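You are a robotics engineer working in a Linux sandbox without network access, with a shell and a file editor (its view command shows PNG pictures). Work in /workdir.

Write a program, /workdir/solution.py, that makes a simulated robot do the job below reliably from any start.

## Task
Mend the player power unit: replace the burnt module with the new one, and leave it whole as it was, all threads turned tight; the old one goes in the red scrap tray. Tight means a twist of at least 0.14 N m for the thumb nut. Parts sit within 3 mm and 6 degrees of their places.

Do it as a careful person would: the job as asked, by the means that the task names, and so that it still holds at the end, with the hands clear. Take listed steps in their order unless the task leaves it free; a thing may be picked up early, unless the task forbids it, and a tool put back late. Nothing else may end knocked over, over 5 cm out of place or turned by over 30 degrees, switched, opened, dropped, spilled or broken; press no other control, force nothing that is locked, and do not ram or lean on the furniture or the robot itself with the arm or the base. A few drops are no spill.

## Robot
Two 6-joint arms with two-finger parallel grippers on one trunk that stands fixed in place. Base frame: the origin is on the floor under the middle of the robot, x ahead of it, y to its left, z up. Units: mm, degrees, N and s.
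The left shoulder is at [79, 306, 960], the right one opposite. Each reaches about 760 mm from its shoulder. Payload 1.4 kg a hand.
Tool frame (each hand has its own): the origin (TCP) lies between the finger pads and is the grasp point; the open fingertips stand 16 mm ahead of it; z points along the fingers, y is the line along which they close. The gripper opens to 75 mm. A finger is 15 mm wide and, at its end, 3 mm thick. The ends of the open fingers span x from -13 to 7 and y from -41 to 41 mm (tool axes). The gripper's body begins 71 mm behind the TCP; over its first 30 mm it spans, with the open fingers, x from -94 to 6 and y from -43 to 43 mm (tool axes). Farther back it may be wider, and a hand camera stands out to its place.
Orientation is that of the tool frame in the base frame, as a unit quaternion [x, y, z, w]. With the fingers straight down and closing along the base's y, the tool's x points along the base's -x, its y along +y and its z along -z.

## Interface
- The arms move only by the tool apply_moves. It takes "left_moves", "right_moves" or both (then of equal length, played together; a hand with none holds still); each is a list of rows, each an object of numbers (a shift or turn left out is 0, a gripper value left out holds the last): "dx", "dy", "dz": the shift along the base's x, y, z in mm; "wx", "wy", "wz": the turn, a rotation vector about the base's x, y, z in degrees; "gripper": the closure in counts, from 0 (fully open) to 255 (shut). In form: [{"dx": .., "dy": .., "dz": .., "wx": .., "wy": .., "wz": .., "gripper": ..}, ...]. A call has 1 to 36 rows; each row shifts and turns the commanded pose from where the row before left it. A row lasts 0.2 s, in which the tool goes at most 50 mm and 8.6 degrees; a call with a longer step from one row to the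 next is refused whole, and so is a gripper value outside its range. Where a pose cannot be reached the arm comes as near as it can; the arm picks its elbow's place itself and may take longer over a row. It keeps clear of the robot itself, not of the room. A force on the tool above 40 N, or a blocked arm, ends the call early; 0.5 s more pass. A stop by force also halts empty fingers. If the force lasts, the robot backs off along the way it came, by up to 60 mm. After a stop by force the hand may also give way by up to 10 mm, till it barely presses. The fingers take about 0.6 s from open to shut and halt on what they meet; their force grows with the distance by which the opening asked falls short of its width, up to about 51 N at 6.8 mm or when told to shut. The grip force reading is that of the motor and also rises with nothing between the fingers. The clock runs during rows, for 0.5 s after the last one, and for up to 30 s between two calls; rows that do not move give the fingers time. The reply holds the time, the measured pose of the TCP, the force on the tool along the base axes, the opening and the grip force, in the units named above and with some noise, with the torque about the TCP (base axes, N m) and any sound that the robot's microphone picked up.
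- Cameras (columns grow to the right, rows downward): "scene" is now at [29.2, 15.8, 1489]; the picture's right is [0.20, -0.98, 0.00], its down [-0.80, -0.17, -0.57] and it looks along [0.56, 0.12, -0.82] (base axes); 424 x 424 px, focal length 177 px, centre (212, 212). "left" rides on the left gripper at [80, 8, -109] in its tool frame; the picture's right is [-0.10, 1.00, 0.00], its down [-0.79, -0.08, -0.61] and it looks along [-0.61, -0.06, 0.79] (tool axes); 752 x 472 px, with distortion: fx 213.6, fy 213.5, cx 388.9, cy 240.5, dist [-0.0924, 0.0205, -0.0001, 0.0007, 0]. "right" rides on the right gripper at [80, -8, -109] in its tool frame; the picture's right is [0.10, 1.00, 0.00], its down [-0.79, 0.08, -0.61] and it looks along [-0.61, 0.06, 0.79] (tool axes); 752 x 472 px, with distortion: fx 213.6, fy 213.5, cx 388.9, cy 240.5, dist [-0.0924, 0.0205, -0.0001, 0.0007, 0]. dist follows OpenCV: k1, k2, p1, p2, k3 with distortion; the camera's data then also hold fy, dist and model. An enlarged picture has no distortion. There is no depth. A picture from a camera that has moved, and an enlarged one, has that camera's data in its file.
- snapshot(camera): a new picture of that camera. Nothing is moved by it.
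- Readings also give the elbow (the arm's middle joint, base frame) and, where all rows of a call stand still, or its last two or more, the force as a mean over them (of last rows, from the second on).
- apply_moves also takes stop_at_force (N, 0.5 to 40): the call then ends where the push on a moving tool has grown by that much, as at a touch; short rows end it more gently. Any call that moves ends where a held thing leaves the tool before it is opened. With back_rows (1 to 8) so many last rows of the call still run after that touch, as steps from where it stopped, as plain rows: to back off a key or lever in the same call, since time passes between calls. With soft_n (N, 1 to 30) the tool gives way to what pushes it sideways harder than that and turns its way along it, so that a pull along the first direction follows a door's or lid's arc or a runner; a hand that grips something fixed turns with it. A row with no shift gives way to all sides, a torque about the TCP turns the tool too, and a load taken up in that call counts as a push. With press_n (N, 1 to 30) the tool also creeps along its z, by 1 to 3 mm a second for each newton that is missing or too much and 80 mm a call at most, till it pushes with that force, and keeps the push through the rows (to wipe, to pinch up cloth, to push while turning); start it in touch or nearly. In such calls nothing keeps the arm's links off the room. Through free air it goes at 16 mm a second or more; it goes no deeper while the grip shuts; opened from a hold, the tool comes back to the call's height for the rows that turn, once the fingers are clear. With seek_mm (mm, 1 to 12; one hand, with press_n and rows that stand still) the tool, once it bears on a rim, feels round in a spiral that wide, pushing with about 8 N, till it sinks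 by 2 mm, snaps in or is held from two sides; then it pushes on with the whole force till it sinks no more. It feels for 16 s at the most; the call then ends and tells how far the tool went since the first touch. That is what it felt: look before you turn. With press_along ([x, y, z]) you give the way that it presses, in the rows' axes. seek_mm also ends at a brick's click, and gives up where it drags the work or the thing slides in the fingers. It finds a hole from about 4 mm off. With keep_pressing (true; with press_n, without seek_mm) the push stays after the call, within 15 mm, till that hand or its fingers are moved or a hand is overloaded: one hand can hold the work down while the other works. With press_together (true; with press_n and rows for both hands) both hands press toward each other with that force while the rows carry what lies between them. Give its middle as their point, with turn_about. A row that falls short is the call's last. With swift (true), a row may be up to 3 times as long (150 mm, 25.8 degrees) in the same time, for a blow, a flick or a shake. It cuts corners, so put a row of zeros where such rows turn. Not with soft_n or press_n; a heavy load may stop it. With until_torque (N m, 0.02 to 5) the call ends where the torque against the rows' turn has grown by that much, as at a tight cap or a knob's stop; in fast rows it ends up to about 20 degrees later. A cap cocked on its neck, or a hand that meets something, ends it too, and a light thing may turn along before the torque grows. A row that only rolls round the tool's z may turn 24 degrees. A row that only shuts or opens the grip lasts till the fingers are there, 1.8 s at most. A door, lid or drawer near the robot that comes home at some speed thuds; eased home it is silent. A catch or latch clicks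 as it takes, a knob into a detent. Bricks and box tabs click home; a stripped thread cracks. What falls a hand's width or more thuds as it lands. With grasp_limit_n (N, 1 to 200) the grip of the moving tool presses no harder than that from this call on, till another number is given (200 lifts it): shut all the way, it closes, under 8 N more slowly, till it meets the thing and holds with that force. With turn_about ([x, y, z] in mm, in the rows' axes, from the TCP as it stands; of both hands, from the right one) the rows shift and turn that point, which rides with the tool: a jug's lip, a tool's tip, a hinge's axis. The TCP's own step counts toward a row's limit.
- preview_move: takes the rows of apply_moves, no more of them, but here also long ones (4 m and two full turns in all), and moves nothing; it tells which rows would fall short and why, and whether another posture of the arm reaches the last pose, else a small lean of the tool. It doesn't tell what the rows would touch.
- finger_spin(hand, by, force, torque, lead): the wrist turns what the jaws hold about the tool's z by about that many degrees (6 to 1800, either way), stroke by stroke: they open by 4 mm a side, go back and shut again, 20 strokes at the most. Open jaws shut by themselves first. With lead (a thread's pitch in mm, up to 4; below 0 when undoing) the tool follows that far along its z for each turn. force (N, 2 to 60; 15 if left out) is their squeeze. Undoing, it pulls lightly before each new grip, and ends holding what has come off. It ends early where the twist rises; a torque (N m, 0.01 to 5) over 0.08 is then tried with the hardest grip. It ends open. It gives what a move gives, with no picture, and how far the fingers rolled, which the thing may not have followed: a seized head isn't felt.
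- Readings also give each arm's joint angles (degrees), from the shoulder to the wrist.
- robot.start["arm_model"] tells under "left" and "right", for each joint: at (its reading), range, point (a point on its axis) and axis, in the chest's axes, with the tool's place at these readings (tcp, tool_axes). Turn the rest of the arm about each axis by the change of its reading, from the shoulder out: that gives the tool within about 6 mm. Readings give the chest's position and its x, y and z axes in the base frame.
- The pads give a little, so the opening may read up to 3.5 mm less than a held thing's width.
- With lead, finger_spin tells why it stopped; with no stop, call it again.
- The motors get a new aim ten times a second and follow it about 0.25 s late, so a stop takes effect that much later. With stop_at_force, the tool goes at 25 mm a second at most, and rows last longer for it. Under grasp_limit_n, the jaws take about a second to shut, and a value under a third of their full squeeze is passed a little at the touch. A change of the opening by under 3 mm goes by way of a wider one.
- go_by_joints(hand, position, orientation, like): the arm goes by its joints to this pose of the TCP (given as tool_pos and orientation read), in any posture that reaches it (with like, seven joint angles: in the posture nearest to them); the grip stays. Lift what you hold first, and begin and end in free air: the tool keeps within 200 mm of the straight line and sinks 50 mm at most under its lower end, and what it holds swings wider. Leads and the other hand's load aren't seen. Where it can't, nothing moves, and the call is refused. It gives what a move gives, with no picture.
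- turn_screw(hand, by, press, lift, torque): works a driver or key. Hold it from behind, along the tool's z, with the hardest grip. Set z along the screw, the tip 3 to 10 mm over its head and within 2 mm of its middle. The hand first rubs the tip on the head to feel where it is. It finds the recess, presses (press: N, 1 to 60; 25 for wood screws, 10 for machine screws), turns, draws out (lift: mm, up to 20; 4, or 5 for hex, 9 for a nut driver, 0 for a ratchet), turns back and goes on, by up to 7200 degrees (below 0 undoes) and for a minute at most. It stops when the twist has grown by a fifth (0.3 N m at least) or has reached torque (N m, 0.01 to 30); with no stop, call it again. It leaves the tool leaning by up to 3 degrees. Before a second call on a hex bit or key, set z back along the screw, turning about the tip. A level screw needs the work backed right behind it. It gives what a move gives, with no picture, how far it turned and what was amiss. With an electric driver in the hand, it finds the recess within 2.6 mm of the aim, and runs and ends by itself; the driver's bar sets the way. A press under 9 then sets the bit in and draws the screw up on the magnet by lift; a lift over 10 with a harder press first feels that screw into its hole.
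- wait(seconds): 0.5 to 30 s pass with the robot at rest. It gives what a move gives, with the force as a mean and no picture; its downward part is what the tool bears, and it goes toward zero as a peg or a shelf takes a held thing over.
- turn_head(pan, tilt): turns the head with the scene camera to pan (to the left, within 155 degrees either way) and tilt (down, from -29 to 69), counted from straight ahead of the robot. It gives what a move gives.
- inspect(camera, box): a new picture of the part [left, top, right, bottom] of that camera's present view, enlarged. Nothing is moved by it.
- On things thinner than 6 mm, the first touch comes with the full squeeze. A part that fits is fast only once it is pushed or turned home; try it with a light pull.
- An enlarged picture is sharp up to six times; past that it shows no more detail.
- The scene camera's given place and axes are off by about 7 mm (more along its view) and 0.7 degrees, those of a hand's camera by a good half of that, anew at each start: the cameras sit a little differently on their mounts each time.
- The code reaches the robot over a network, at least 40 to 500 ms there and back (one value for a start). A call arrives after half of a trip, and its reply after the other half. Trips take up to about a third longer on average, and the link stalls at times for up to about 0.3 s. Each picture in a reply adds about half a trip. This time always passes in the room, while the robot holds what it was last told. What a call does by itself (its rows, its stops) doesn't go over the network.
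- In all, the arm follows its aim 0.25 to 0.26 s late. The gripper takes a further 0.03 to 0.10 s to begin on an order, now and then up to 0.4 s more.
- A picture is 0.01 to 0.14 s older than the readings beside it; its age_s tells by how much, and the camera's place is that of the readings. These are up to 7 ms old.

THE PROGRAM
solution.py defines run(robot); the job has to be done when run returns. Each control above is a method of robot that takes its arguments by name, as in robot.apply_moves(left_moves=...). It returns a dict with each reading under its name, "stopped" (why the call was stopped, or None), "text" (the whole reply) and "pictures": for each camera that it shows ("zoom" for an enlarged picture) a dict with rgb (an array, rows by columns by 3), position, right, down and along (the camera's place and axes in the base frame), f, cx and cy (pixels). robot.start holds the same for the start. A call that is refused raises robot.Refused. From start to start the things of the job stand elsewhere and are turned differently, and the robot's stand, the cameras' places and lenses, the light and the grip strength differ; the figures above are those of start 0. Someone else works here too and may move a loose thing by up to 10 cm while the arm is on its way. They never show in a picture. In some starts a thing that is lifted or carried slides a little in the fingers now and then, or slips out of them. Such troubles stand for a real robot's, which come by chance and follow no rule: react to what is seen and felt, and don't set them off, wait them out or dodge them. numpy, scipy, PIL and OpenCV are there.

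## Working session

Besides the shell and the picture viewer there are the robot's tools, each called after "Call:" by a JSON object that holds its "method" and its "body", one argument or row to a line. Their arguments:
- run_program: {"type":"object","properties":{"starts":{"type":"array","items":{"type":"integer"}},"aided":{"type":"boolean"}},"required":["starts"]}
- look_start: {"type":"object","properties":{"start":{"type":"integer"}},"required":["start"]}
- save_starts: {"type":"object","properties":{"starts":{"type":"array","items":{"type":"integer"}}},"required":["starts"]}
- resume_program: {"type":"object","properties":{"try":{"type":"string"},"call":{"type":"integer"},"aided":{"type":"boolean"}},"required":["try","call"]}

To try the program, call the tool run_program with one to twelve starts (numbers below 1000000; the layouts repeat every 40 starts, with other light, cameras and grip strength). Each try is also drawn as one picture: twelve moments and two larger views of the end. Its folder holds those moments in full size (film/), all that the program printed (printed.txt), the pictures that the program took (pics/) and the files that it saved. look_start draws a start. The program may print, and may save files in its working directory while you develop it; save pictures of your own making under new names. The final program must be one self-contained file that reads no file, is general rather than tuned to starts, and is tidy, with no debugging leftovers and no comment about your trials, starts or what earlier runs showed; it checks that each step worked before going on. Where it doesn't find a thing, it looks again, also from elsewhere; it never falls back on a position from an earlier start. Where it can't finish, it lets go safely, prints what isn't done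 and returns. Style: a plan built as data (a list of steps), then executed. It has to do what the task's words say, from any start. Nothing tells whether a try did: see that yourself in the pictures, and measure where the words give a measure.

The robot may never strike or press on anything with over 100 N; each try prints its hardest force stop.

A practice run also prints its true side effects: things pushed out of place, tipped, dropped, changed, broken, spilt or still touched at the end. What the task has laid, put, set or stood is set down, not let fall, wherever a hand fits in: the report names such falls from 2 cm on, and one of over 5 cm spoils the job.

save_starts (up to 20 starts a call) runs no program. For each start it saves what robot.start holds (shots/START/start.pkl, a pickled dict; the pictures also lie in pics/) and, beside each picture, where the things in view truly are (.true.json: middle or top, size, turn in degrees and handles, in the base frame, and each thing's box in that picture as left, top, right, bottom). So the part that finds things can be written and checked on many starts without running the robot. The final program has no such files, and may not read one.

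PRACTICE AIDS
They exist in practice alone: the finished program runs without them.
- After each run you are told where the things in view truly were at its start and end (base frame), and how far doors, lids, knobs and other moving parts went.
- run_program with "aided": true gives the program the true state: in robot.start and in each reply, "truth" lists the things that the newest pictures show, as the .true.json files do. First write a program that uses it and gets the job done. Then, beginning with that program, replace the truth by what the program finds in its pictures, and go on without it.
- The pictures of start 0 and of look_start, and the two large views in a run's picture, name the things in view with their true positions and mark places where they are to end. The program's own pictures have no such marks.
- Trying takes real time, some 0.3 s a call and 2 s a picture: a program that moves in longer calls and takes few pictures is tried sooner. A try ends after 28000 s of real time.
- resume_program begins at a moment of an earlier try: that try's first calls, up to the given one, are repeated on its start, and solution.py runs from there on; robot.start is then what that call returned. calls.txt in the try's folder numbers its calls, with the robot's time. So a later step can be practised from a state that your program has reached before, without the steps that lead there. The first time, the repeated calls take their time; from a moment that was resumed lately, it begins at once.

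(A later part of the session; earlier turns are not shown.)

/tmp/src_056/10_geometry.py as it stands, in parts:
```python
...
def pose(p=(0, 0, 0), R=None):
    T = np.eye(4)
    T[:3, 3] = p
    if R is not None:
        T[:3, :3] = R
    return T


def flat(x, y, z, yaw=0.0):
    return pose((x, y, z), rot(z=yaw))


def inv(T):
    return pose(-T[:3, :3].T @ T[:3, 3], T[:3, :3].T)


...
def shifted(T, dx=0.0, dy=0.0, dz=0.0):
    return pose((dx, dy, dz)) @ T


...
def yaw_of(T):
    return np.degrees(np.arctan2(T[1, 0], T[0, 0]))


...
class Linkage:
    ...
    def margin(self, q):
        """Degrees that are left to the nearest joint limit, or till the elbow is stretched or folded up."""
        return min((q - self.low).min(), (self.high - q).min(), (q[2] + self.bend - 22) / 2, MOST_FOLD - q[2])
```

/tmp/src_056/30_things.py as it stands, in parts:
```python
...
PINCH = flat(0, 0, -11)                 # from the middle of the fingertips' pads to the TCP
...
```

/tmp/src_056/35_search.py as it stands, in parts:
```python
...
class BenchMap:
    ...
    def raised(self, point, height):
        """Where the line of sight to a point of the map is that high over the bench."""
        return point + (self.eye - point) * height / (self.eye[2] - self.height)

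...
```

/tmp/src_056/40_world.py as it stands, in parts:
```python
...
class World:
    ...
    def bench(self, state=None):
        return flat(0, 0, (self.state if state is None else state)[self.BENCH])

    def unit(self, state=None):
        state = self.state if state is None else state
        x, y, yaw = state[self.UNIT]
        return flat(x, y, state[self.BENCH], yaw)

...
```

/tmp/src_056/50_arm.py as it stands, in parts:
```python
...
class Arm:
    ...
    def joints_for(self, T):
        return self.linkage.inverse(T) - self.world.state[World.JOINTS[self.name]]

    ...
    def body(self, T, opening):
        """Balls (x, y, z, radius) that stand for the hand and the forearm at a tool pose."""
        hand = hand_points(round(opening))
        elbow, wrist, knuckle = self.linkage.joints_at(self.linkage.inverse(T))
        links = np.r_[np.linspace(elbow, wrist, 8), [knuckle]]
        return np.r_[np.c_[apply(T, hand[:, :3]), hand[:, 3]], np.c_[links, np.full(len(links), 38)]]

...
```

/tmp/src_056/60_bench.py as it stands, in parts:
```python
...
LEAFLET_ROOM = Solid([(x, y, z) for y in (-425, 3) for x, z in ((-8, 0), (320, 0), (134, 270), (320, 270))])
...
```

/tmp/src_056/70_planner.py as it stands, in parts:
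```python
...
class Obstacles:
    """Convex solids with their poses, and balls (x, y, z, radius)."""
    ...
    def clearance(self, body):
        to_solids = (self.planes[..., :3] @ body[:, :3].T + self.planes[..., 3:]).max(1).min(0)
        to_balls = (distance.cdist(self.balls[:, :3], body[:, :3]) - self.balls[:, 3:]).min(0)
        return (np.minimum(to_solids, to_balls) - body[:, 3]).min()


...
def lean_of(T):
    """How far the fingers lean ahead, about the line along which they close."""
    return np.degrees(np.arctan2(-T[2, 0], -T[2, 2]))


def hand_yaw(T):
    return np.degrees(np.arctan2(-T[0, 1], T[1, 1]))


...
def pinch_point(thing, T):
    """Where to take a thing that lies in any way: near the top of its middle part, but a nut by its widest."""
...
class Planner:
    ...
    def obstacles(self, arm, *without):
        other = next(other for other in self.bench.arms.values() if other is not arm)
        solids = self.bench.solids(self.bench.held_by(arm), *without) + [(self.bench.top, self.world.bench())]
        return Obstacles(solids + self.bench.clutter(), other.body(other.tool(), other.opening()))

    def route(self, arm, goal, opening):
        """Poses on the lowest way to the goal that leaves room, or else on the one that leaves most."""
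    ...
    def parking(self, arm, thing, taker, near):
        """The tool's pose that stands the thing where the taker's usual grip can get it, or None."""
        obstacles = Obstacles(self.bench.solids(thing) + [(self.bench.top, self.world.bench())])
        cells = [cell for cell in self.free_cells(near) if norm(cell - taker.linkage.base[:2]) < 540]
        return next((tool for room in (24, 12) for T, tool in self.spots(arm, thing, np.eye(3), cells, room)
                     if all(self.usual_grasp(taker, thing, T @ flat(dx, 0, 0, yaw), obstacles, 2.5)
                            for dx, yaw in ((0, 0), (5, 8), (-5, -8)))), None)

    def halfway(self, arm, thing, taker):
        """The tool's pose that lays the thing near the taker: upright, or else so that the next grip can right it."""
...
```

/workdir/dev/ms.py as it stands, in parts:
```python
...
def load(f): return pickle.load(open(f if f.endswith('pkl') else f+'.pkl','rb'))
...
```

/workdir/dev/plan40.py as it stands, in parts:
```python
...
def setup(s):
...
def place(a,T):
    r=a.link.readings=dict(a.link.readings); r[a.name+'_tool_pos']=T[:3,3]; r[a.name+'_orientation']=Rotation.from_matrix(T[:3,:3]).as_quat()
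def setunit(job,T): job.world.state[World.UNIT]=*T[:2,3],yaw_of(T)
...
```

```bash
cd /workdir/runs/056_start1364; ls pics | head -8; cat pics/$(ls pics | grep json | sed -n 100p) | cut -c1-900; echo; awk '$2>330 && $2<690' calls.txt | awk '{printf "%s:%s%s ",$1,$2,substr($4,1,1)}'; echo; cat /workdir/dev/harness.py
```

```text
000_left.json
000_left.png
000_right.json
000_right.png
000_scene.json
000_scene.png
005_scene.json
005_scene.png
{"position": [309.6, -181.6, 1037.6], "right": [0.2308, 0.9719, -0.048], "down": [0.5908, -0.1008, 0.8004], "along": [0.773, -0.2131, -0.5974], "f": 489.9, "cx": 425.1, "cy": 527.8, "age_s": 0.036}

196:330.2a 197:333.9a 198:334.0i 199:335.0i 200:336.3a 201:336.4i 202:337.6a 203:338.4a 204:339.4a 205:340.6a 206:341.8a 207:343.0a 208:343.8a 209:345.2a 210:345.4i 211:350.2a 212:350.3i 213:351.6a 214:352.6a 215:353.8a 216:355.0a 217:356.0a 218:357.4a 219:357.6i 220:362.4a 221:362.5i 222:363.3i 223:364.5a 224:364.6i 225:365.9a 226:367.4a 227:368.4a 228:369.6a 229:369.7i 230:375.4a 231:375.5i 232:377.2a 233:378.2a 234:379.4a 235:380.6a 236:381.6a 237:383.1a 238:383.2i 239:389.4a 240:389.6i 241:390.4i 242:391.5a 243:391.6i 244:392.8a 245:394.5a 246:395.7a 247:397.1a 248:398.1a 249:399.7a 250:399.9i 251:401.2a 252:402.8a 253:407.3a 254:411.1a 255:411.2i 256:412.1i 257:412.6i 258:413.4i 259:414.1i 260:416.5a 261:416.6i 262:418.8a 263:418.9i 264:420.1a 265:421.1a 266:422.3a 267:423.4a 268:424.9a 269:425.0i 270:426.0i 271:431.5a 272:434.8a 273:434.9i 274:435.9i 275:436.7i 276:437.4i 277:440.6a 278:440.7i 279:441.8i 280:442.4i 281:443.3i 282:446.9a 283:452.4a 284:452.5i 285:455.2a 286:456.1a 287:456.9a 288:457.7a 289:457.8i 290:459.8a 291:460.6a 292:461.4a 293:462.3a 294:463.5a 295:467.2a 296:467.3i 297:468.4i 298:469.1i 299:472.0a 300:472.1i 301:473.2i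 302:473.9i 303:474.5i 304:478.4a 305:483.9a 306:484.0i 307:487.0a 308:490.9a 309:491.1i 310:492.0i 311:492.8i 312:495.8a 313:495.9i 314:496.8i 315:497.5i 316:498.3i 317:501.9a 318:506.7a 319:506.8i 320:509.9a 321:513.7a 322:513.8i 323:514.9i 324:515.8i 325:516.7i 326:519.4a 327:519.5i 328:520.4i 329:521.1i 330:521.7i 331:525.3a 332:531.8a 333:531.9i 334:534.6a 335:538.3a 336:538.4i 337:539.4i 338:540.2i 339:543.3a 340:543.4i 341:544.6i 342:545.5i 343:548.8a 344:548.9s 345:549.0i 346:549.2i 347:549.4i 348:554.3a 349:554.4i 350:555.5i 351:556.3i 352:557.0i 353:561.0a 354:564.9a 355:565.0i 356:566.1i 357:567.0i 358:567.8i 359:568.8i 360:569.7i 361:573.8a 362:580.1a 363:580.2i 364:582.4a 365:583.2a 366:583.3i 367:585.3a 368:586.8a 369:587.8a 370:587.9i 371:588.3i 372:594.8a 373:594.9i 374:595.2i 375:597.2a 376:602.8a 377:602.9i 378:604.3a 379:605.3a 380:606.5a 381:607.7a 382:608.7a 383:610.1a 384:610.2i 385:616.0a 386:620.2a 387:620.3i 388:623.2a 389:623.3i 390:625.3a 391:626.8a 392:627.8a 393:628.0i 394:628.3i 395:632.0a 396:632.1i 397:632.9i 398:634.4a 399:634.5i 400:634.8i 401:636.0a 402:637.0a 403:638.0a 404:639.2a 405:645.5a 406:646.5a 407:647.9a 408:649.1a 409:650.3a 410:651.3a 411:652.7a 412:652.8i 413:653.1i 414:653.5i 415:658.2a 416:658.3i 417:661.4a 418:661.5i 419:664.5a 420:665.3a 421:666.8a 422:667.8a 423:667.9i 424:668.6i 425:673.5a 426:673.6i 427:674.4i 428:676.0a 429:676.1i 430:676.4i 431:677.7a 432:678.6a 433:679.4a 434:680.2a 435:681.1a 436:682.1a 437:683.1a 438:684.3a 
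"""runs the plan with logging, state dumps per step and resume"""
from core import *
import core, traceback, sys
LOG=open('log.txt','a',buffering=1)
def log(*a): print(*a,file=LOG)
def plain(v):
    if isinstance(v,(list,tuple)): return all(plain(x) for x in v)
    if isinstance(v,(dict,set)): return all(plain(x) for x in (v.values() if isinstance(v,dict) else v))
    return v is None or isinstance(v,(np.ndarray,np.generic,float,int,str,bool))
def objects(job):
    o=dict(job=job,bench=job.bench,world=job.world,left=job.left,right=job.right); o.update(job.things); return o
STATIC={'size','paint','faces','grip','seat','turns','corners','middle','outline','name','mounts'}
def dump(job,f,**more): pickle.dump(dict(objs={n:{k:v for k,v in o.__dict__.items() if k not in STATIC and plain(v)} for n,o in objects(job).items()},**more),open(f,'wb'))
def both(*a): log('!!!!!',*a); print(*a)
core.print=both
class Dev:
    def __init__(s,robot,resume=None):
        s.r=Spy(robot); first=robot.start; s.step=0; s.n=0
        if first['t']>0:
            d=load(resume); s.r.start=load(d['start']); s.startfile=d['start']
        else:
            s.startfile=os.getcwd()+'/start.pkl'; pickle.dump(first,open(s.startfile,'wb'))
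        s.job=job=Job(s.r)
        if first['t']>0:
            job.link.readings=first; s.step=d['step']; s.r.calls=d['calls']
            for n,o in objects(job).items(): o.__dict__.update(d['objs'].get(n,{}))
        s.patch()
    def t(s): return '%5.1f #%d'%(s.job.link.readings['t'],s.r.calls)
    def patch(s):
        job=s.job; w=job.world; b=job.bench; search,learn,call=w.search,w.learn,job.link.call
        names={id(t.shape):t.name for t in job.things.values()}
        def search2(view,shape,parent,local,slack,blockers=()):
            t0=time.time(); f=search(view,shape,parent,local,slack,blockers); s.n+=1; nm=names.get(id(shape),'fingers')
            E=inv(w.camera(view))@parent(w.state)@local; d=twist(inv(E)@f.pose); tag='v%03d_%s'%(s.n,nm.replace(' ',''))
            log(s.t(),tag,view.camera[0],'sc %.2f n %d'%(f.score,f.count),'d',d[:3].round(1),d[3:].round(1),'%.1fs'%(time.time()-t0))
            back=inv(w.camera(view)); cv2.imwrite(tag+'.jpg',draw(view,[(shape,f.pose,[(x,back@T) for x,T in blockers])],sc=1))
            pickle.dump(dict(gains=job.link.gains[view.camera],png=cv2.imencode('.png',view.rgb)[1],f=view.focal,c=view.centre,given=view.given,camera=view.camera,C=w.camera(view),E=E,fit=tuple(f),U=w.unit(),blockers=[(x,back@T) for x,T in blockers],truth=s.r.truth),open(tag+'.pkl','wb'))
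            return f
        w.search=search2
        po=b.pick_out
        def po2(view,thing,rise=None,hints=()):
            t0=time.time(); S=po(view,thing,rise,hints); T=S[0].pose if S else None; s.n+=1; tag='v%03d_find_%s'%(s.n,thing.name.replace(' ',''))
            log(s.t(),tag,view.camera[0],['%.2f %s y%.0f t%.0f'%(x.worth,x.middle.round(0),yaw_of(x.pose),tilt_of(x.pose)) for x in S],'%.1fs'%(time.time()-t0))
            cv2.imwrite(tag+'.jpg',draw(view,[] if T is None else [(thing.shape,inv(w.camera(view))@T)],sc=1))
            pickle.dump(dict(gains=job.link.gains[view.camera],png=cv2.imencode('.png',view.rgb)[1],f=view.focal,c=view.centre,given=view.given,camera=view.camera,C=w.camera(view),U=w.unit(),truth=s.r.truth,known={n:(t.on,t.place) for n,t in b.things.items()}),open(tag+'.pkl','wb'))
            return S
        b.pick_out=po2
        def call2(name,**k):
            r=call(name,**k)
            if name in('apply_moves','finger_spin','wait'):
                arm=job.right if 'right_moves' in k or k.get('hand')=='right' else job.left; h=arm.name; T=inv(w.unit())@arm.tool()
                fr=sys._getframe(1); st=[]
                while fr and len(st)<9:
                    if fr.f_code.co_name not in('call','follow','line','<genexpr>','call2') and 'src' in fr.f_code.co_filename: st.append(fr.f_code.co_name)
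                    fr=fr.f_back
                extra=[l for l in r['text'].split('\n') if not l.startswith(('t:','left_','right_','chest','head pan','left joints','right joints','stops so','stopped in'))]
                log(s.t(),h[0],'<'.join(st[:2]),'U',(T@inv(PINCH))[:3,3].round(1),'F',r[h+'_contact_force'],*(['Mz',r[h+'_ft_torque'][2]] if 'tighten' in st else []),'op',r[h+'_opening'],('lead %.1f'%(arm.linkage.forward(arm.joints()+arm.lead)-arm.linkage.forward(arm.joints()))[2,3] if arm.lead.any() else ''),(r['stopped'] or ''),extra or '')
            return r
        job.link.call=call2
        pl=b.place_leaflet
        def pl2(view):
            A=b.leaflet; pl(view); t=load('/workdir/dev/leaflets.pkl')[start_no()%40]; L=flat(*t['centre'][:2],0,t['yaw']+90)@flat(-193/2,210,0)
            log('      leaflet',view.camera,*['%s y%.1f'%((apply(inv(L)@T,(130,0,0))-(130,0,0))[:2].round(1),yaw_of(inv(L)@T)) for T in (A,b.leaflet)])
        b.place_leaflet=pl2
        osf=b.off_seat
        def os2(thing):
            v=osf(thing); fr=sys._getframe(1); fr.f_code.co_name!='turn_nut' and log('      off',thing.name,fr.f_code.co_name,v.round(2),'tilt %.1f'%tilt_of(b.pose(thing)),s.true(thing)); return v
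        b.off_seat=os2
    TRUE={'clamp':'heat sink clamp','case':'power unit case'}
    def true(s,thing):
        tr={t['name']:t for t in s.r.truth or []}; c=tr.get('power unit case')
        if not c: return ''
        U=inv(flat(*c['centre'][:2],750,c['yaw'])); key=s.TRUE.get(thing.name,thing.name); key='nut' if 'nut' in key else key
        return [(apply(U,t['centre']).round(0).tolist(),t.get('tilt'),*([wrap(t['yaw']-c['yaw'])] if key=='nut' else [])) for n,t in tr.items() if n==key or (key in n and key!='heat sink')]
    def save(s,tag=None):
        dump(s.job,'state%s.pkl'%(s.step if tag is None else tag),step=s.step,calls=s.r.calls,start=s.startfile)
    def go(s,upto=99,tries=1):
        job=s.job
        while s.step<min(upto,len(PLAN)):
            step=PLAN[s.step]; s.save(); log('=====',s.step,step,s.t(),time.strftime('%H:%M:%S'),'cpu %.0f'%time.process_time()); t0=time.time()
            try:
                if tries>1: ok=carry_out(job,step)
                else: getattr(job,step[0])(*step[1:]); ok=True
            except Exception as e:
                ok=False; log(traceback.format_exc()); print('step',s.step,step,s.t(),repr(e)[:200])
            if not ok: s.save('_fail'); return False
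            s.step+=1
        s.save(); log('===== end',s.step,s.t()); print('reached step',s.step,s.t()); return True
def start_no(): return int(os.getcwd().split('start')[-1])
def dropper(d,plan,seed=0):
    """opens the fingers during a carry, as a slip would; plan: {(step index): number of drops}"""
    job=d.job; call=job.link.call; rng=np.random.default_rng(seed); plan=dict(plan)
    def call3(name,**k):
        h='left' if 'left_moves' in k else 'right'; arm=job.bench.arms[h]; th=job.bench.held_by(arm)
        if name=='apply_moves' and k.get('swift') and th and plan.get(d.step,0)>0 and len(k[h+'_moves'])>3 and arm.opening()>th.width-GIVE:
            plan[d.step]-=1; rows=[dict(r) for r in k[h+'_moves']]; i=int(rng.integers(0,len(rows)-1)); rows=rows[:i+3]
            rows[i]['gripper']=counts(min(75,th.width+8)); call(name,**{h+'_moves':rows},swift=True)
            r=dict(call(name,**{h+'_moves':[{'gripper':counts(th.width-SQUEEZE)},{},{},{},{},{}]})); r['stopped']='DROP TEST row %d of %d'%(i,len(k[h+'_moves']))
            d.r.snapshot(camera='scene'); log('   DROPPED',th.name,d.true(th)); return r
        return call(name,**k)
    job.link.call=call3
```

```bash
cd /workdir/runs/056_start1364; python3 - <<'E'
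import glob,json,cv2,numpy as np
fs=sorted(glob.glob('pics/*.png')); sel=[f for f in fs if int(f[5:8]) in (284,289,296,306,309,319,322,333,336,340,345,346,347,349,355,363,366,370,373,377)]
ims=[]
for f in sel:
    j=json.load(open(f[:-3]+'json')); print(f,j['position'],np.round(j['along'],2),j['f'])
    im=cv2.imread(f); im=im[::-1,::-1] if j['position'][2]<1300 else im; im=cv2.resize(im,(384,250)); cv2.putText(im,f[5:8],(5,20),0,.7,(0,255,255),2); ims.append(im)
while len(ims)%4: ims.append(ims[0]*0)
cv2.imwrite('/workdir/v.png',np.vstack([np.hstack(ims[i:i+4]) for i in range(0,len(ims),4)]))
E
```

```text
pics/296_zoom.png [365.1, -14.1, 914.7] [ 0.54 -0.74 -0.4 ] 412.3
pics/309_zoom.png [393.8, -24.6, 874.0] [ 0.55 -0.71 -0.44] 485.9
pics/319_zoom.png [307.3, -246.5, 1022.3] [ 0.74  0.22 -0.63] 1248.0
pics/336_zoom.png [318.2, -182.6, 1025.6] [ 0.74 -0.22 -0.64] 545.0
pics/340_zoom.png [306.2, -248.2, 988.4] [ 0.76  0.23 -0.61] 775.3
pics/347_zoom.png [513.8, -48.5, 816.9] [ 0.38 -0.92 -0.13] 979.3
pics/355_zoom.png [290.8, -246.3, 962.3] [ 0.84  0.24 -0.48] 411.5
pics/366_zoom.png [327.4, -178.3, 1029.2] [ 0.74 -0.22 -0.64] 462.7
pics/370_zoom.png [311.2, -242.7, 1037.9] [ 0.74  0.22 -0.64] 460.3
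```

View /workdir/v.png

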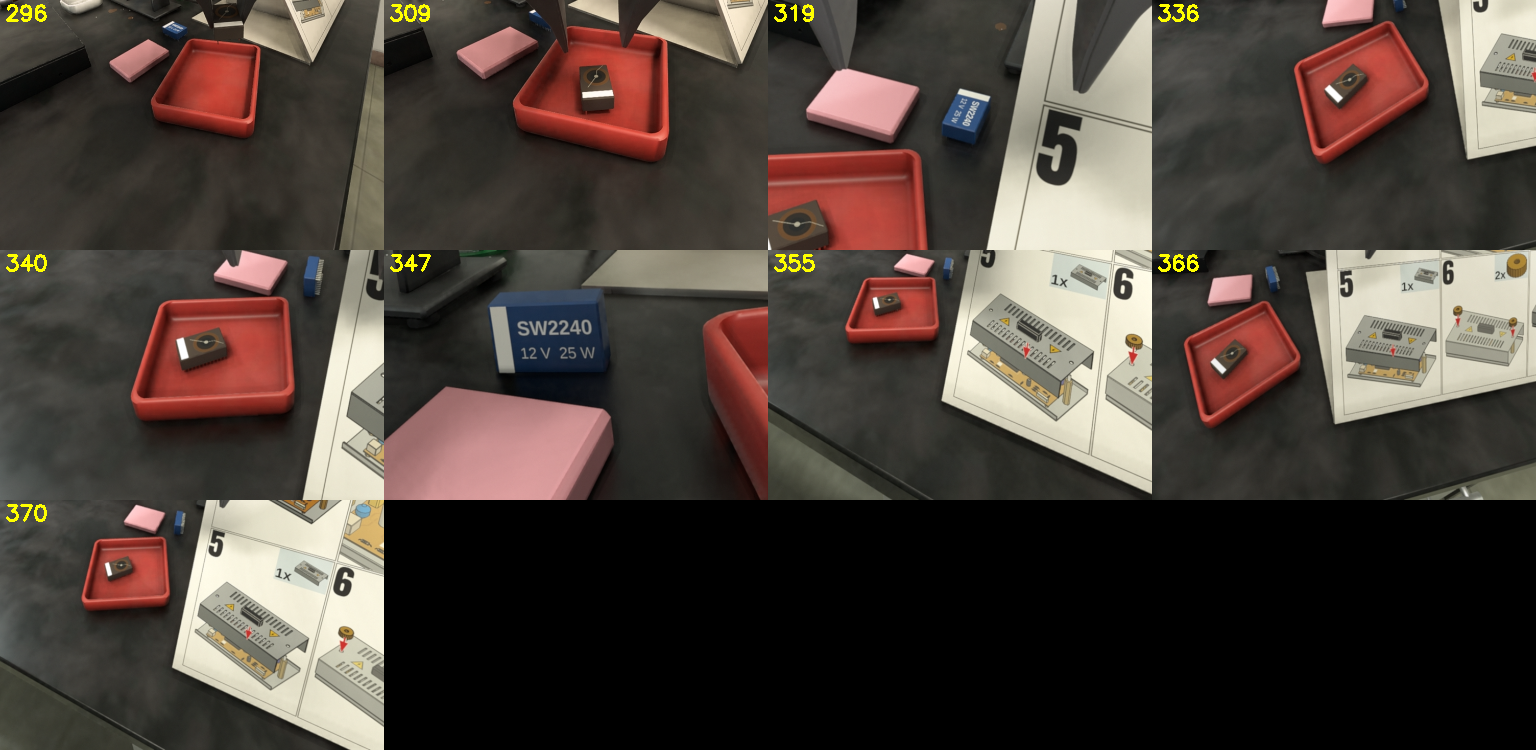

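```bash
cd /workdir/runs/056_start1364; cat > /workdir/dev/cs.py <<'E'
import glob,json,cv2,sys,numpy as np
a,b=int(sys.argv[1]),int(sys.argv[2]); cols=8
fs=sorted(glob.glob('pics/*.png')); sel=[f for f in fs if a<=int(f[5:8])<=b]
ims=[]
for f in sel:
    j=json.load(open(f[:-3]+'json'))
    im=cv2.imread(f); im=im[::-1,::-1] if j['position'][2]<1300 else im; im=cv2.resize(im,(240,160),interpolation=cv2.INTER_AREA); cv2.putText(im,f[5:8]+' %d,%d,%d'%tuple(j['position']),(3,14),0,.45,(0,255,255),1); ims.append(im)
while len(ims)%cols: ims.append(ims[0]*0)
cv2.imwrite('/workdir/v.png',np.vstack([np.hstack(ims[i:i+cols]) for i in range(0,len(ims),cols)])); print(len(sel))
E
python3 /workdir/dev/cs.py 310 460
```

```text
74
```

View /workdir/v.png

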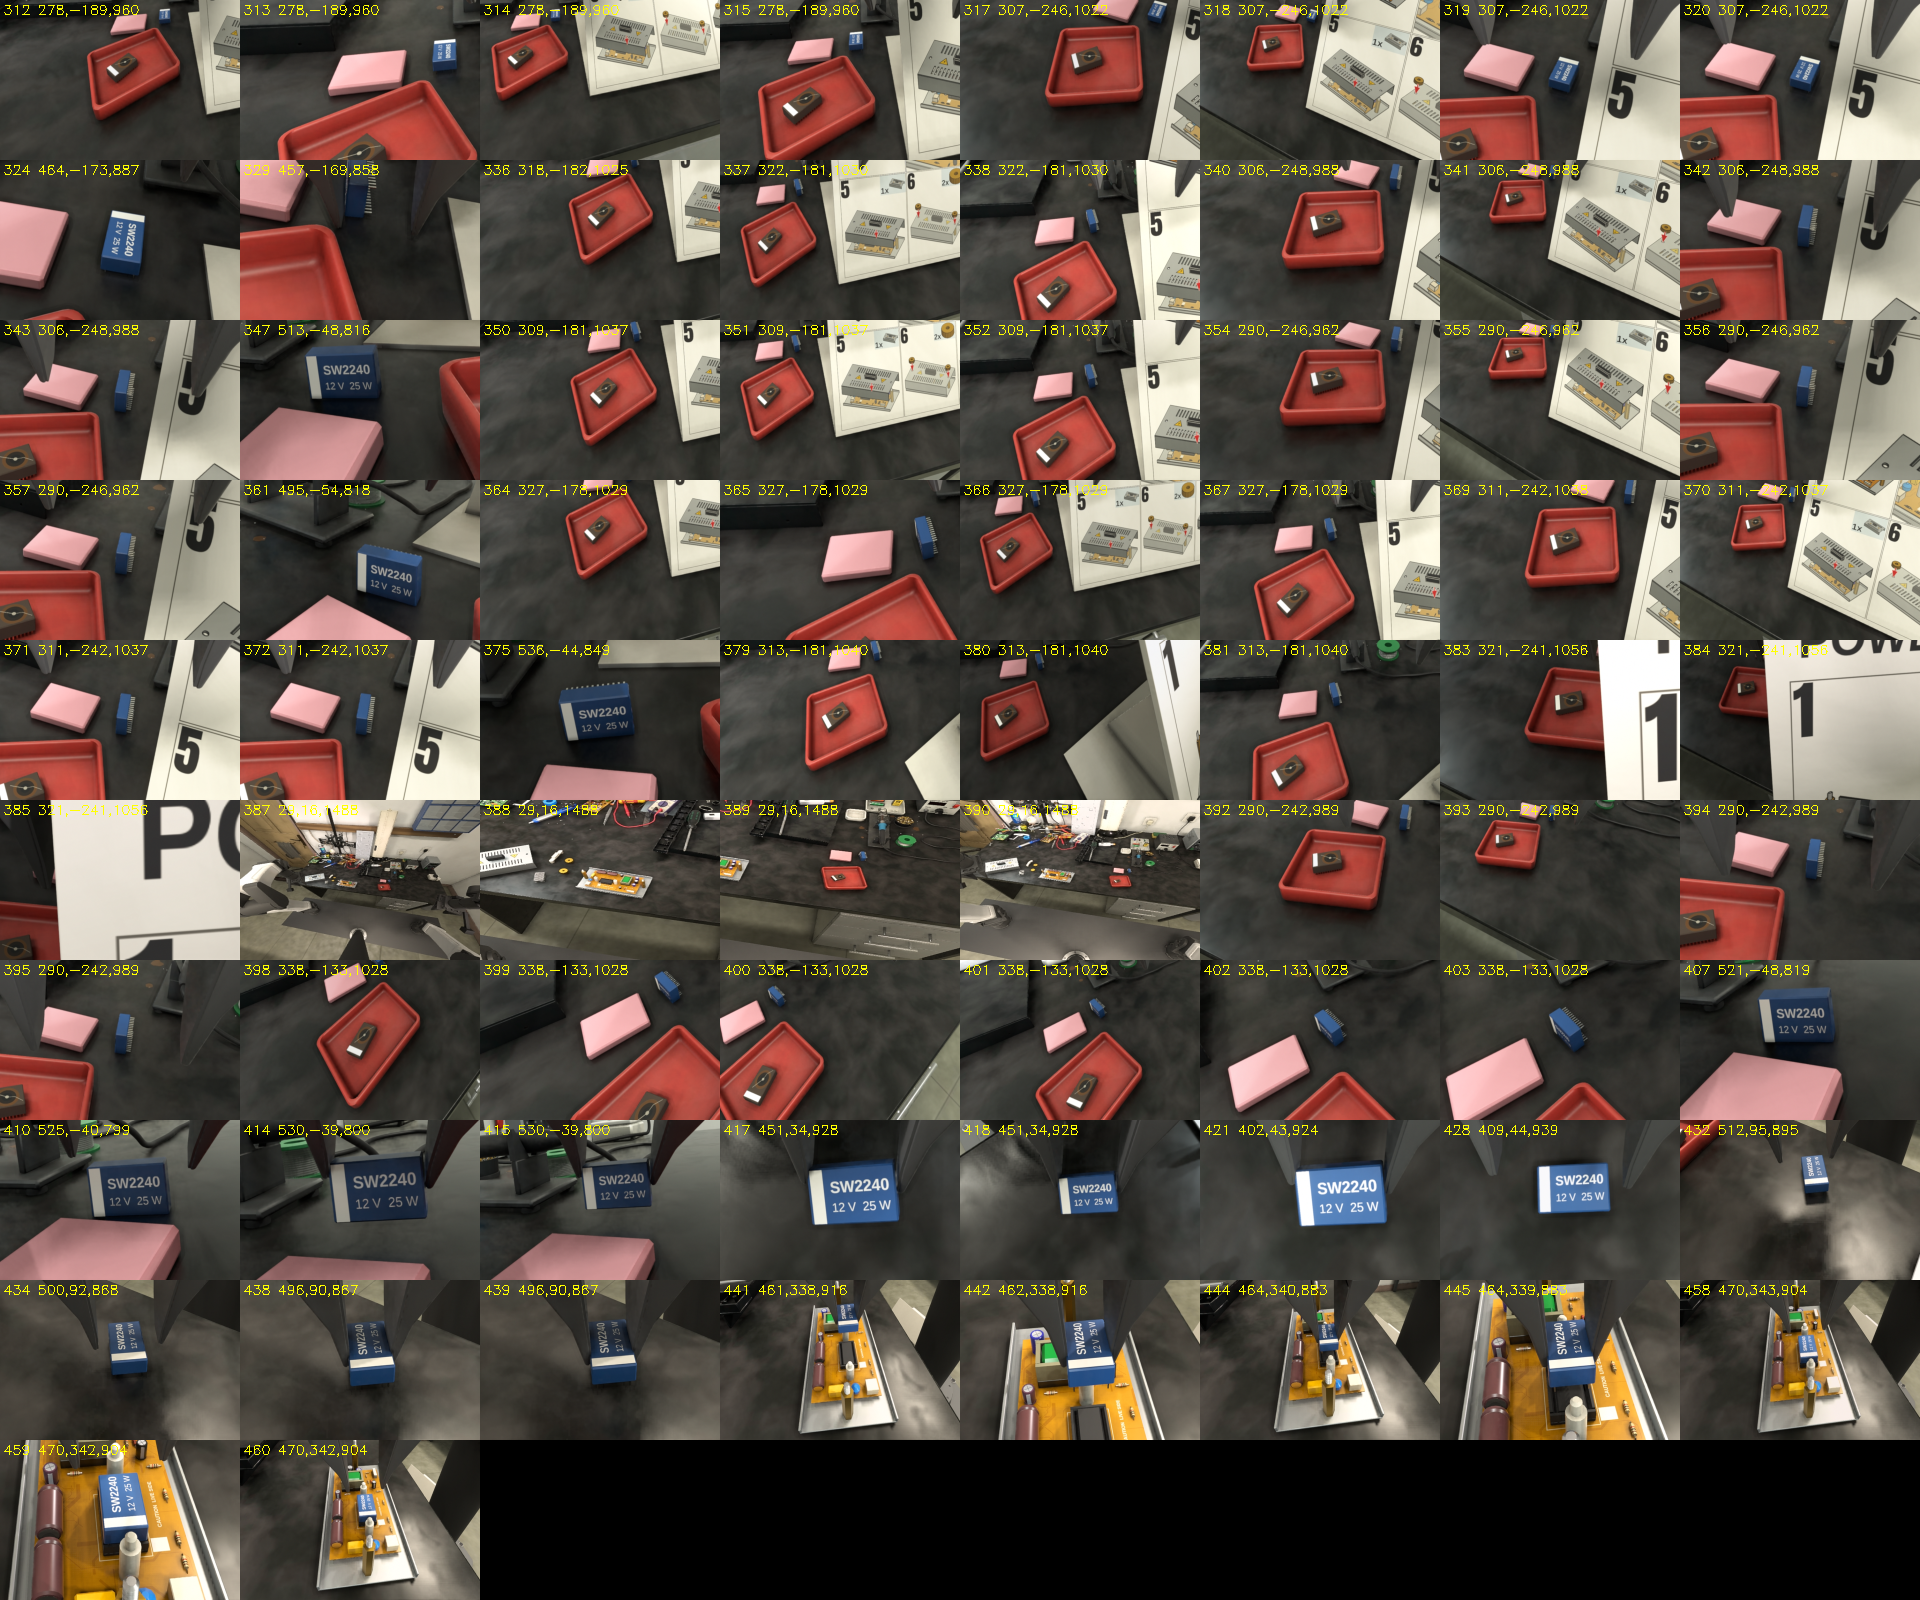

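```bash
cd /workdir/dev; cat > r1364.py <<'E'
from plan40 import *
def tool_of(job,run,n,hand='right'):
    j=json.load(open(f'/workdir/runs/{run}/pics/{n}_zoom.json')); C=pose(j['position'],Rotation.from_matrix(np.c_[j['right'],j['down'],j['along']]).as_matrix()); return C@inv(job.world.mounts[hand])
def show(job,arm,A,B,op):
    place(arm,A); t0=time.time(); way=job.planner.route(arm,B,op); ob=job.planner.obstacles(arm); lf=Obstacles([(LEAFLET_ROOM,job.world.bench()@job.bench.leaflet)])
    for T in [A]+way: print('  ',T[:3,3].round(),arm.joints_for(T).round(),'clear',round(ob.clearance(arm.body(T,op))),'leaf',round(lf.clearance(arm.body(T,op))))
    print('%.1fs'%(time.time()-t0))
if __name__=='__main__':
    job=setup(4); R=job.right; print(job.bench.leaflet[:3,3],yaw_of(job.bench.leaflet)); job.things['new module'].on=None
    t=lambda n:tool_of(job,'056_start1364',n)
    for n in (320,324,329,347,361,372,375,379): T=t(n); print(n,T[:3,3].round(),'lean %.0f yaw %.0f'%(lean_of(T),hand_yaw(T)),R.joints_for(T).round())
    show(job,R,t(372),t(375),46)
    A=t(375); A=R.raised(A,A[2,3]+35); show(job,R,A,t(379),50)
E
python3 r1364.py; cd ../runs/056_start1149; python3 /workdir/dev/cs.py 270 400; cat /workdir/src/30_things.py | grep -n -i -A8 "def hand_points\|flip" | head -90
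```

```text
[ 389.5 -213.     0. ] 0.0
320 [ 406. -218.  933.] lean 13 yaw 11 [13. 16. 95. 55. -1.  2.]
324 [ 568. -181.  800.] lean 14 yaw -3 [15. 67. 41. 60. 11. 16.]
329 [ 556. -178.  766.] lean 11 yaw -2 [16. 71. 41. 60. 10. 17.]
347 [ 566. -172.  796.] lean 45 yaw -72 [24. 63. 54. 60. 45. 98.]
361 [ 564. -169.  794.] lean 44 yaw -61 [24. 71. 40. 70. 44. 83.]
372 [ 409. -214.  948.] lean 12 yaw 11 [13. 17. 91. 59. -1.  2.]
375 [ 571. -169.  807.] lean 35 yaw -81 [ 21.  66.  44.  70.  36. 105.]
379 [ 415. -208.  955.] lean 15 yaw -18 [15. 18. 89. 62.  9. 32.]
   [ 409. -214.  948.] [13. 17. 91. 59. -1.  2.] clear 30 leaf 30
   [ 410. -199.  948.] [16. 18. 89. 60. -0.  4.] clear 29 leaf 29
   [ 410. -169.  948.] [20. 21. 87. 60.  1.  9.] clear 29 leaf 29
   [ 409. -154.  948.] [22. 22. 85. 61.  1. 11.] clear 30 leaf 30
   [ 409. -154.  948.] [22. 22. 85. 61.  1. 11.] clear 30 leaf 30
   [ 411. -152.  945.] [22. 23. 84. 62.  3. 17.] clear 29 leaf 29
   [ 418. -148.  939.] [23. 26. 81. 64.  7. 28.] clear 28 leaf 28
   [ 426. -143.  933.] [24. 29. 78. 66. 11. 39.] clear 29 leaf 29
   [ 436. -140.  928.] [24. 32. 74. 68. 15. 51.] clear 28 leaf 28
   [ 447. -136.  922.] [25. 35. 71. 71. 18. 62.] clear 26 leaf 26
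   [ 460. -134.  917.] [26. 39. 66. 73. 22. 73.] clear 27 leaf 27
   [ 473. -132.  913.] [26. 42. 62. 76. 26. 85.] clear 29 leaf 29
   [ 488. -131.  909.] [27. 46. 57. 79. 30. 96.] clear 30 leaf 30
   [ 504. -131.  907.] [ 28.  50.  51.  83.  34. 108.] clear 33 leaf 33
   [ 511. -131.  907.] [ 28.  52.  48.  85.  36. 113.] clear 35 leaf 35
   [ 511. -131.  907.] [ 28.  52.  48.  85.  36. 113.] clear 35 leaf 35
   [ 522. -137.  890.] [ 27.  54.  48.  82.  36. 112.] clear 30 leaf 30
   [ 542. -149.  857.] [ 25.  58.  48.  76.  36. 109.] clear 11 leaf 11
   [ 562. -162.  824.] [ 22.  63.  46.  72.  36. 106.] clear -2 leaf -2
   [ 571. -169.  807.] [ 21.  66.  44.  70.  36. 105.] clear -9 leaf -9
0.1s
   [ 564. -171.  842.] [ 21.  62.  44.  74.  36. 105.] clear -11 leaf -11
   [ 550. -165.  859.] [ 23.  58.  48.  75.  36. 106.] clear -5 leaf -5
   [ 522. -154.  892.] [ 25.  51.  53.  78.  36. 110.] clear 12 leaf 12
   [ 495. -145.  925.] [ 28.  45.  56.  83.  36. 113.] clear 28 leaf 28
   [ 481. -142.  942.] [ 29.  42.  57.  86.  36. 114.] clear 34 leaf 34
   [ 481. -142.  942.] [ 29.  42.  57.  86.  36. 114.] clear 34 leaf 34
   [ 473. -147.  941.] [ 28.  39.  61.  83.  34. 109.] clear 32 leaf 32
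   [ 457. -157.  941.] [26. 34. 69. 79. 31. 99.] clear 25 leaf 25
   [ 442. -167.  942.] [25. 30. 75. 75. 27. 88.] clear 25 leaf 25
   [ 426. -177.  943.] [23. 25. 81. 71. 24. 78.] clear 22 leaf 22
   [ 412. -187.  945.] [21. 21. 86. 68. 21. 68.] clear 30 leaf 30
   [ 398. -196.  948.] [19. 17. 91. 65. 17. 58.] clear 41 leaf 41
   [ 384. -206.  950.] [18. 13. 96. 63. 14. 47.] clear 53 leaf 53
   [ 372. -216.  953.] [ 16.   9. 100.  60.  11.  37.] clear 66 leaf 66
   [ 366. -221.  955.] [ 15.   7. 102.  59.   9.  32.] clear 73 leaf 73
   [ 366. -221.  955.] [ 15.   7. 102.  59.   9.  32.] clear 73 leaf 73
   [ 378. -218.  955.] [15. 10. 99. 60.  9. 32.] clear 62 leaf 62
   [ 402. -211.  955.] [15. 15. 92. 61.  9. 32.] clear 41 leaf 41
   [ 415. -208.  955.] [15. 18. 89. 62.  9. 32.] clear 30 leaf 30
0.1s
21
41:def hand_points(opening):
42-    """Points on the gripper and its camera, each with the room that it needs."""
43-    points = []
44-    for z in (16, 9, 2, -5, -12, -21, -30, -40, -50):
45-        front, thickness, room = (np.interp(-z, (-16, 11, 50), v) for v in ((-5, -27, -65), (3, 8, 22), (1, 2, 6)))
46-        points += [(x, side * (opening / 2 + y), z, room) for x in np.linspace(front, 7, 2 + int(-front / 11))
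47-                   for y in (0, thickness) for side in (1, -1)]
48-    points += [(x, y, z, 5) for x in (-94, -69, -44, -19, 6) for y in (-43, 0, 43) for z in (-71, -101)]
49-    points += [(x, y, z, 5) for x, z in ((97, -96), (110, -114), (63, -122), (30, -135)) for y in (-29, 0, 29)]
--
145:                 weight=0.0, flip=None, sketch=None, spans=None):
146-        self.name, self.shape, self.size = name, shape, np.array(size, float)
147-        self.paint, self.grip, self.seat, self.weight = paint, grip, seat, weight
148-        self.spans = spans or size[:2]      # across the part by which it is taken, along x and y
149-        self.turns = turns                  # yaws that make no difference to it
150:        self.flip = flip                    # a half turn that does, but leaves its outline as it is
151-        self.sketch = sketch                # its shape without the fine pattern, to be fitted from far off
152-        self.round, self.tumbles = len(turns) > 2, bool(grip) and max(size) < 80
153-        self.faces = FACES if self.tumbles else FACES[:1]
154-        self.slant = 4 if sketch else 12    # seen to lean by less, it is taken to lie flat
155-        self.corners = np.array(list(product((-0.5, 0.5), (-0.5, 0.5), (0, 1)))) * size
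156-        self.middle = self.corners.mean(0)
157-        self.solids = shape.solids if max(size) > 80 else [Solid(self.corners)]
158-        steps = [np.linspace(-0.5, 0.5, int(length // 20) + 2) for length in size[:2]]
--
178:                    Seat(flat(x, 0, 52), 5, 6.4, 9, 17, False), flip=turned(np.eye(4), rot(x=180), NUT_DISC))
179-              for name, x in zip(NUTS, STUDS)]
180-    things += [
181-        Thing("case", case_shape(), (176, 93, 61), Paint((0.15, 0.45), (-1.5, -0.5), (90, 300)), (0,),
182-              seat=Seat(np.eye(4), 0, 0, 0, 0, False)),
183-        Thing("cover", cover_shape(), (176, 98, 54), steel, half,
184-              Grip(8, 90, 15, 44), Seat(flat(0, 0, 16), 0, 4, 10.5, 52, False), weight=2.2,
185-              sketch=cover_shape(()), spans=(44, 12)),
186-        Thing("clamp", clamp_shape(), (64, 11.2, 18), Paint((-0.03, 0.06), (-0.15, -0.03), (150, 300)), half,
--
193:              module_grip, module_seat, flip=flat(0, 0, 0, 180)),
194-        Thing("tray", tray_shape(), (100, 90, 20), Paint((0.45, 1.3), (-0.25, 0.05), (40, 300)), half),
195-        Thing("pad", pad_shape(), (56, 44, 9), Paint((0.12, 0.35), (-0.03, 0.1), (130, 300)), half)]
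196-    things = {thing.name: thing for thing in things}
197-    things["new module"].on = None
198-    return things
```

View /workdir/v.png

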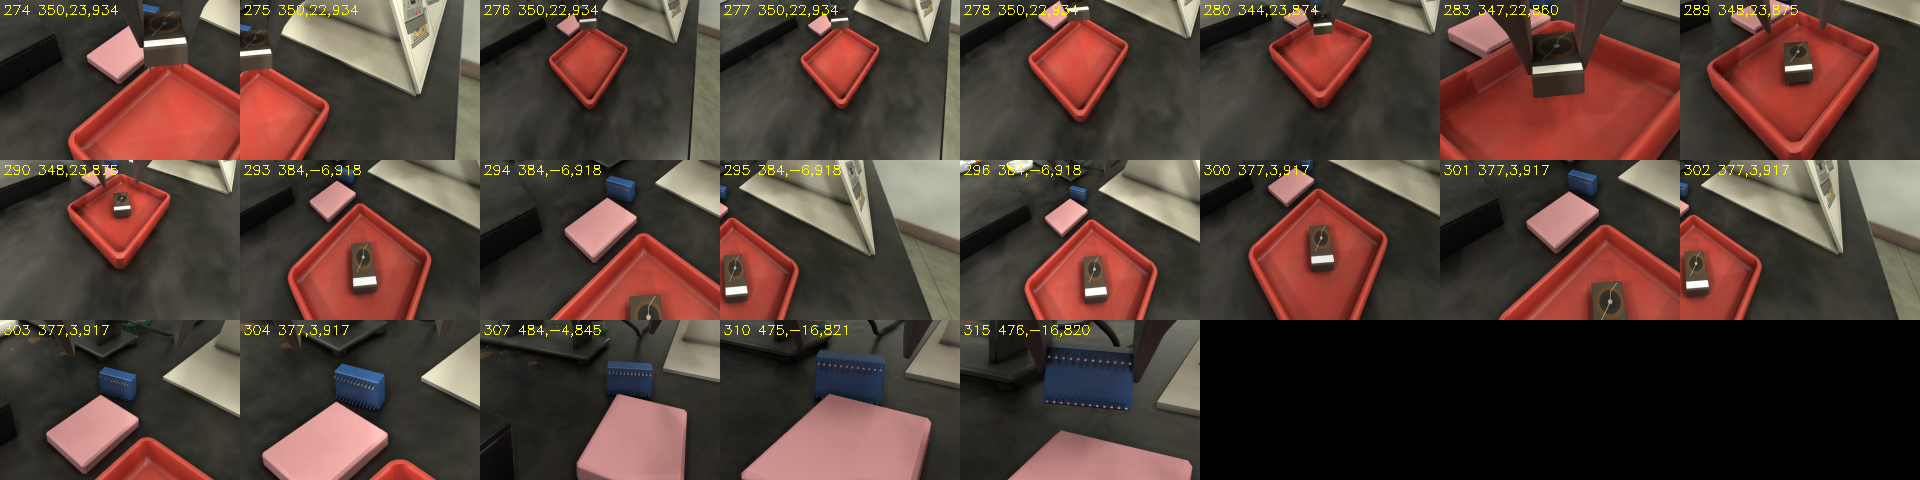

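```bash
cd /workdir/dev; cat > r1149.py <<'E'
from r1364 import *
job=setup(29); R=job.right; L=job.left; P=job.planner; setunit(job,flat(435,219,750,-95)); m=job.things['new module']
t=lambda n,h='right':tool_of(job,'056_start1149',n,h)
for n in (296,304,307,310,315): T=t(n); print(n,T[:3,3].round(),'lean %.0f yaw %.0f'%(lean_of(T),hand_yaw(T)),R.joints_for(T).round(),R.margin(T).round(1))
M=job.bench.pose(m); print(M.round(2)); A=t(315); G=shifted(A,dz=-16); held=inv(G)@shifted(M,*((G@inv(PINCH))[:3,3]-pinch_point(m,M)))
m.on,m.place,m.width='right',held,32; place(R,A)
tool=P.parking(R,m,L,job.world.unit()[:2,3]+(0,-170)); print('parking',tool is not None)
if tool is None: tool=P.halfway(R,m,L)
print(tool[:3,3],lean_of(tool),R.joints_for(tool))
show(job,R,A,shifted(tool,dz=18),32)
for i in range(3): A=R.raised(A,A[2,3]+35); print(A[:3,3],R.joints_for(A))
show(job,R,A,shifted(tool,dz=18),32)
E
python3 r1149.py; tail -28 ../runs/056_start1149/calls.txt | awk '{printf "%s:%s%s ",$1,$2,substr($4,1,1)}'; ls ../runs/056_start1149/film; sed -n 41,56p ../src/30_things.py
```

```text
296 [ 468. -100.  867.] lean 32 yaw -53 [32. 39. 79. 56. 31. 85.] 21.5
304 [461. -89. 865.] lean 31 yaw -53 [34. 39. 78. 57. 31. 86.] 21.3
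307 [ 536. -126.  814.] lean 40 yaw -71 [ 29.  67.  41.  78.  40. 103.] 2.6
310 [ 527. -138.  789.] lean 40 yaw -71 [ 28.  67.  48.  73.  40. 101.] 6.2
315 [ 527. -138.  789.] lean 40 yaw -71 [ 28.  66.  49.  72.  40. 101.] 6.5
[[   0.96   -0.      0.28  531.07]
 [   0.28    0.     -0.96 -142.27]
 [   0.      1.      0.    760.  ]
 [   0.      0.      0.      1.  ]]
parking False
[338.42  66.68 777.17] 40.47324115438242 [ 45.97  38.41 107.88   3.7  -28.54 -39.4 ]
   [ 527. -138.  789.] [ 28.  66.  49.  72.  40. 101.] clear 5 leaf 5
   [ 519. -127.  802.] [ 29.  65.  48.  75.  40. 103.] clear 16 leaf 16
   [ 501. -105.  827.] [ 33.  63.  46.  82.  39. 107.] clear 37 leaf 37
   [491. -95. 840.] [ 34.  63.  44.  86.  39. 109.] clear 47 leaf 47
   [491. -95. 840.] [ 34.  63.  44.  86.  39. 109.] clear 47 leaf 47
   [484. -89. 837.] [ 34.  61.  47.  83.  37. 105.] clear 49 leaf 49
   [469. -76. 833.] [35. 58. 53. 77. 33. 95.] clear 43 leaf 54
   [455. -64. 829.] [36. 55. 58. 72. 28. 86.] clear 39 leaf 60
   [441. -52. 827.] [37. 53. 63. 68. 24. 77.] clear 36 leaf 69
   [428. -42. 825.] [37. 50. 67. 63. 20. 68.] clear 35 leaf 79
   [416. -32. 824.] [38. 48. 71. 58. 16. 58.] clear 35 leaf 87
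   [405. -23. 824.] [39. 46. 75. 54. 11. 49.] clear 35 leaf 86
   [394. -14. 824.] [40. 44. 79. 50.  7. 40.] clear 36 leaf 89
   [385.  -6. 824.] [40. 42. 82. 46.  3. 30.] clear 36 leaf 98
   [377.   2. 824.] [41. 40. 85. 42. -1. 21.] clear 35 leaf 103
   [370.  11. 825.] [42. 39. 89. 37. -5. 12.] clear 35 leaf 93
   [364.  19. 826.] [ 43.  37.  92.  33. -10.   2.] clear 35 leaf 80
   [358.  28. 828.] [ 43.  35.  95.  29. -14.  -7.] clear 37 leaf 65
   [352.  38. 830.] [ 44.  34.  97.  25. -18. -16.] clear 45 leaf 64
   [347.  49. 833.] [ 45.  32. 100.  21. -22. -25.] clear 54 leaf 70
   [341.  61. 837.] [ 46.  31. 103.  18. -26. -35.] clear 57 leaf 82
   [338.  67. 840.] [ 46.  30. 104.  16. -29. -39.] clear 52 leaf 86
   [338.  67. 840.] [ 46.  30. 104.  16. -29. -39.] clear 52 leaf 86
   [338.  67. 818.] [ 46.  33. 106.  11. -29. -39.] clear 50 leaf 86
   [338.  67. 795.] [ 46.  36. 107.   7. -29. -39.] clear 28 leaf 86
0.7s
[ 527.36 -137.92  823.81] [ 27.71  64.3   44.5   78.32  39.95 101.2 ]
[ 519.8  -140.55  858.81] [ 27.85  60.24  44.37  82.62  39.93 101.38]
[ 504.68 -145.79  893.81] [ 28.14  54.06  48.03  85.37  39.89 101.75]
   [ 505. -146.  894.] [ 28.  54.  48.  85.  40. 102.] clear -3 leaf -3
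   [ 497. -137.  891.] [29. 53. 51. 83. 38. 97.] clear 1 leaf 1
   [ 483. -119.  886.] [30. 50. 55. 78. 33. 88.] clear 10 leaf 10
   [ 469. -102.  882.] [31. 47. 60. 74. 28. 78.] clear 22 leaf 22
   [455. -86. 880.] [32. 45. 64. 70. 24. 69.] clear 35 leaf 35
   [441. -71. 878.] [33. 43. 68. 66. 19. 59.] clear 51 leaf 51
   [428. -57. 877.] [35. 41. 71. 62. 15. 50.] clear 69 leaf 69
   [417. -44. 877.] [36. 39. 75. 58. 10. 41.] clear 80 leaf 80
   [405. -32. 877.] [37. 37. 78. 54.  6. 31.] clear 84 leaf 84
   [395. -20. 877.] [38. 35. 81. 50.  1. 22.] clear 88 leaf 94
   [386.  -7. 878.] [39. 34. 84. 46. -3. 12.] clear 88 leaf 91
   [377.   5. 879.] [41. 32. 87. 43. -8.  3.] clear 83 leaf 83
   [368.  17. 881.] [ 42.  30.  89.  39. -13.  -6.] clear 73 leaf 73
   [360.  31. 883.] [ 43.  29.  92.  35. -17. -16.] clear 62 leaf 62
   [352.  45. 886.] [ 44.  27.  95.  32. -22. -25.] clear 66 leaf 66
   [343.  59. 891.] [ 45.  26.  97.  28. -26. -35.] clear 64 leaf 80
   [338.  67. 894.] [ 46.  25.  98.  26. -29. -39.] clear 63 leaf 86
   [338.  67. 894.] [ 46.  25.  98.  26. -29. -39.] clear 63 leaf 86
   [338.  67. 869.] [ 46.  27. 101.  21. -29. -39.] clear 53 leaf 86
   [338.  67. 820.] [ 46.  33. 106.  12. -29. -39.] clear 50 leaf 86
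   [338.  67. 795.] [ 46.  36. 107.   7. -29. -39.] clear 28 leaf 86
0.1s
295:502.3a 296:503.8a 297:505.2a 298:506.5a 299:509.6a 300:510.9a 301:512.9a 302:514.2a 303:516.1a 304:517.4a 305:519.3a 306:520.5a 307:522.5a 308:523.7a 309:525.6a 310:526.9a 311:528.8a 312:530.1a 313:532.0a 314:533.2a 315:535.2a 316:536.5a 317:538.4a 318:539.7a 319:541.6a 320:542.9a 321:544.8a 322:548.5a 00_0s.png
01_21s.png
02_45s.png
03_78s.png
04_106s.png
05_134s.png
06_169s.png
07_220s.png
08_279s.png
09_368s.png
10_460s.png
11_549s.png
def hand_points(opening):
    """Points on the gripper and its camera, each with the room that it needs."""
    points = []
    for z in (16, 9, 2, -5, -12, -21, -30, -40, -50):
        front, thickness, room = (np.interp(-z, (-16, 11, 50), v) for v in ((-5, -27, -65), (3, 8, 22), (1, 2, 6)))
        points += [(x, side * (opening / 2 + y), z, room) for x in np.linspace(front, 7, 2 + int(-front / 11))
                   for y in (0, thickness) for side in (1, -1)]
    points += [(x, y, z, 5) for x in (-94, -69, -44, -19, 6) for y in (-43, 0, 43) for z in (-71, -101)]
    points += [(x, y, z, 5) for x, z in ((97, -96), (110, -114), (63, -122), (30, -135)) for y in (-29, 0, 29)]
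    return np.array(points + [(-44, 0, -125, 45)], float)


def cover_shape(slots=range(-60, 61, 8)):
    shape = Shape(period=8, tolerance=0.6, big=True).patch(rectangle(-88, 88, -49, 49), 36, LIGHT)
    for side in (1, -1):
        for x in slots:
```

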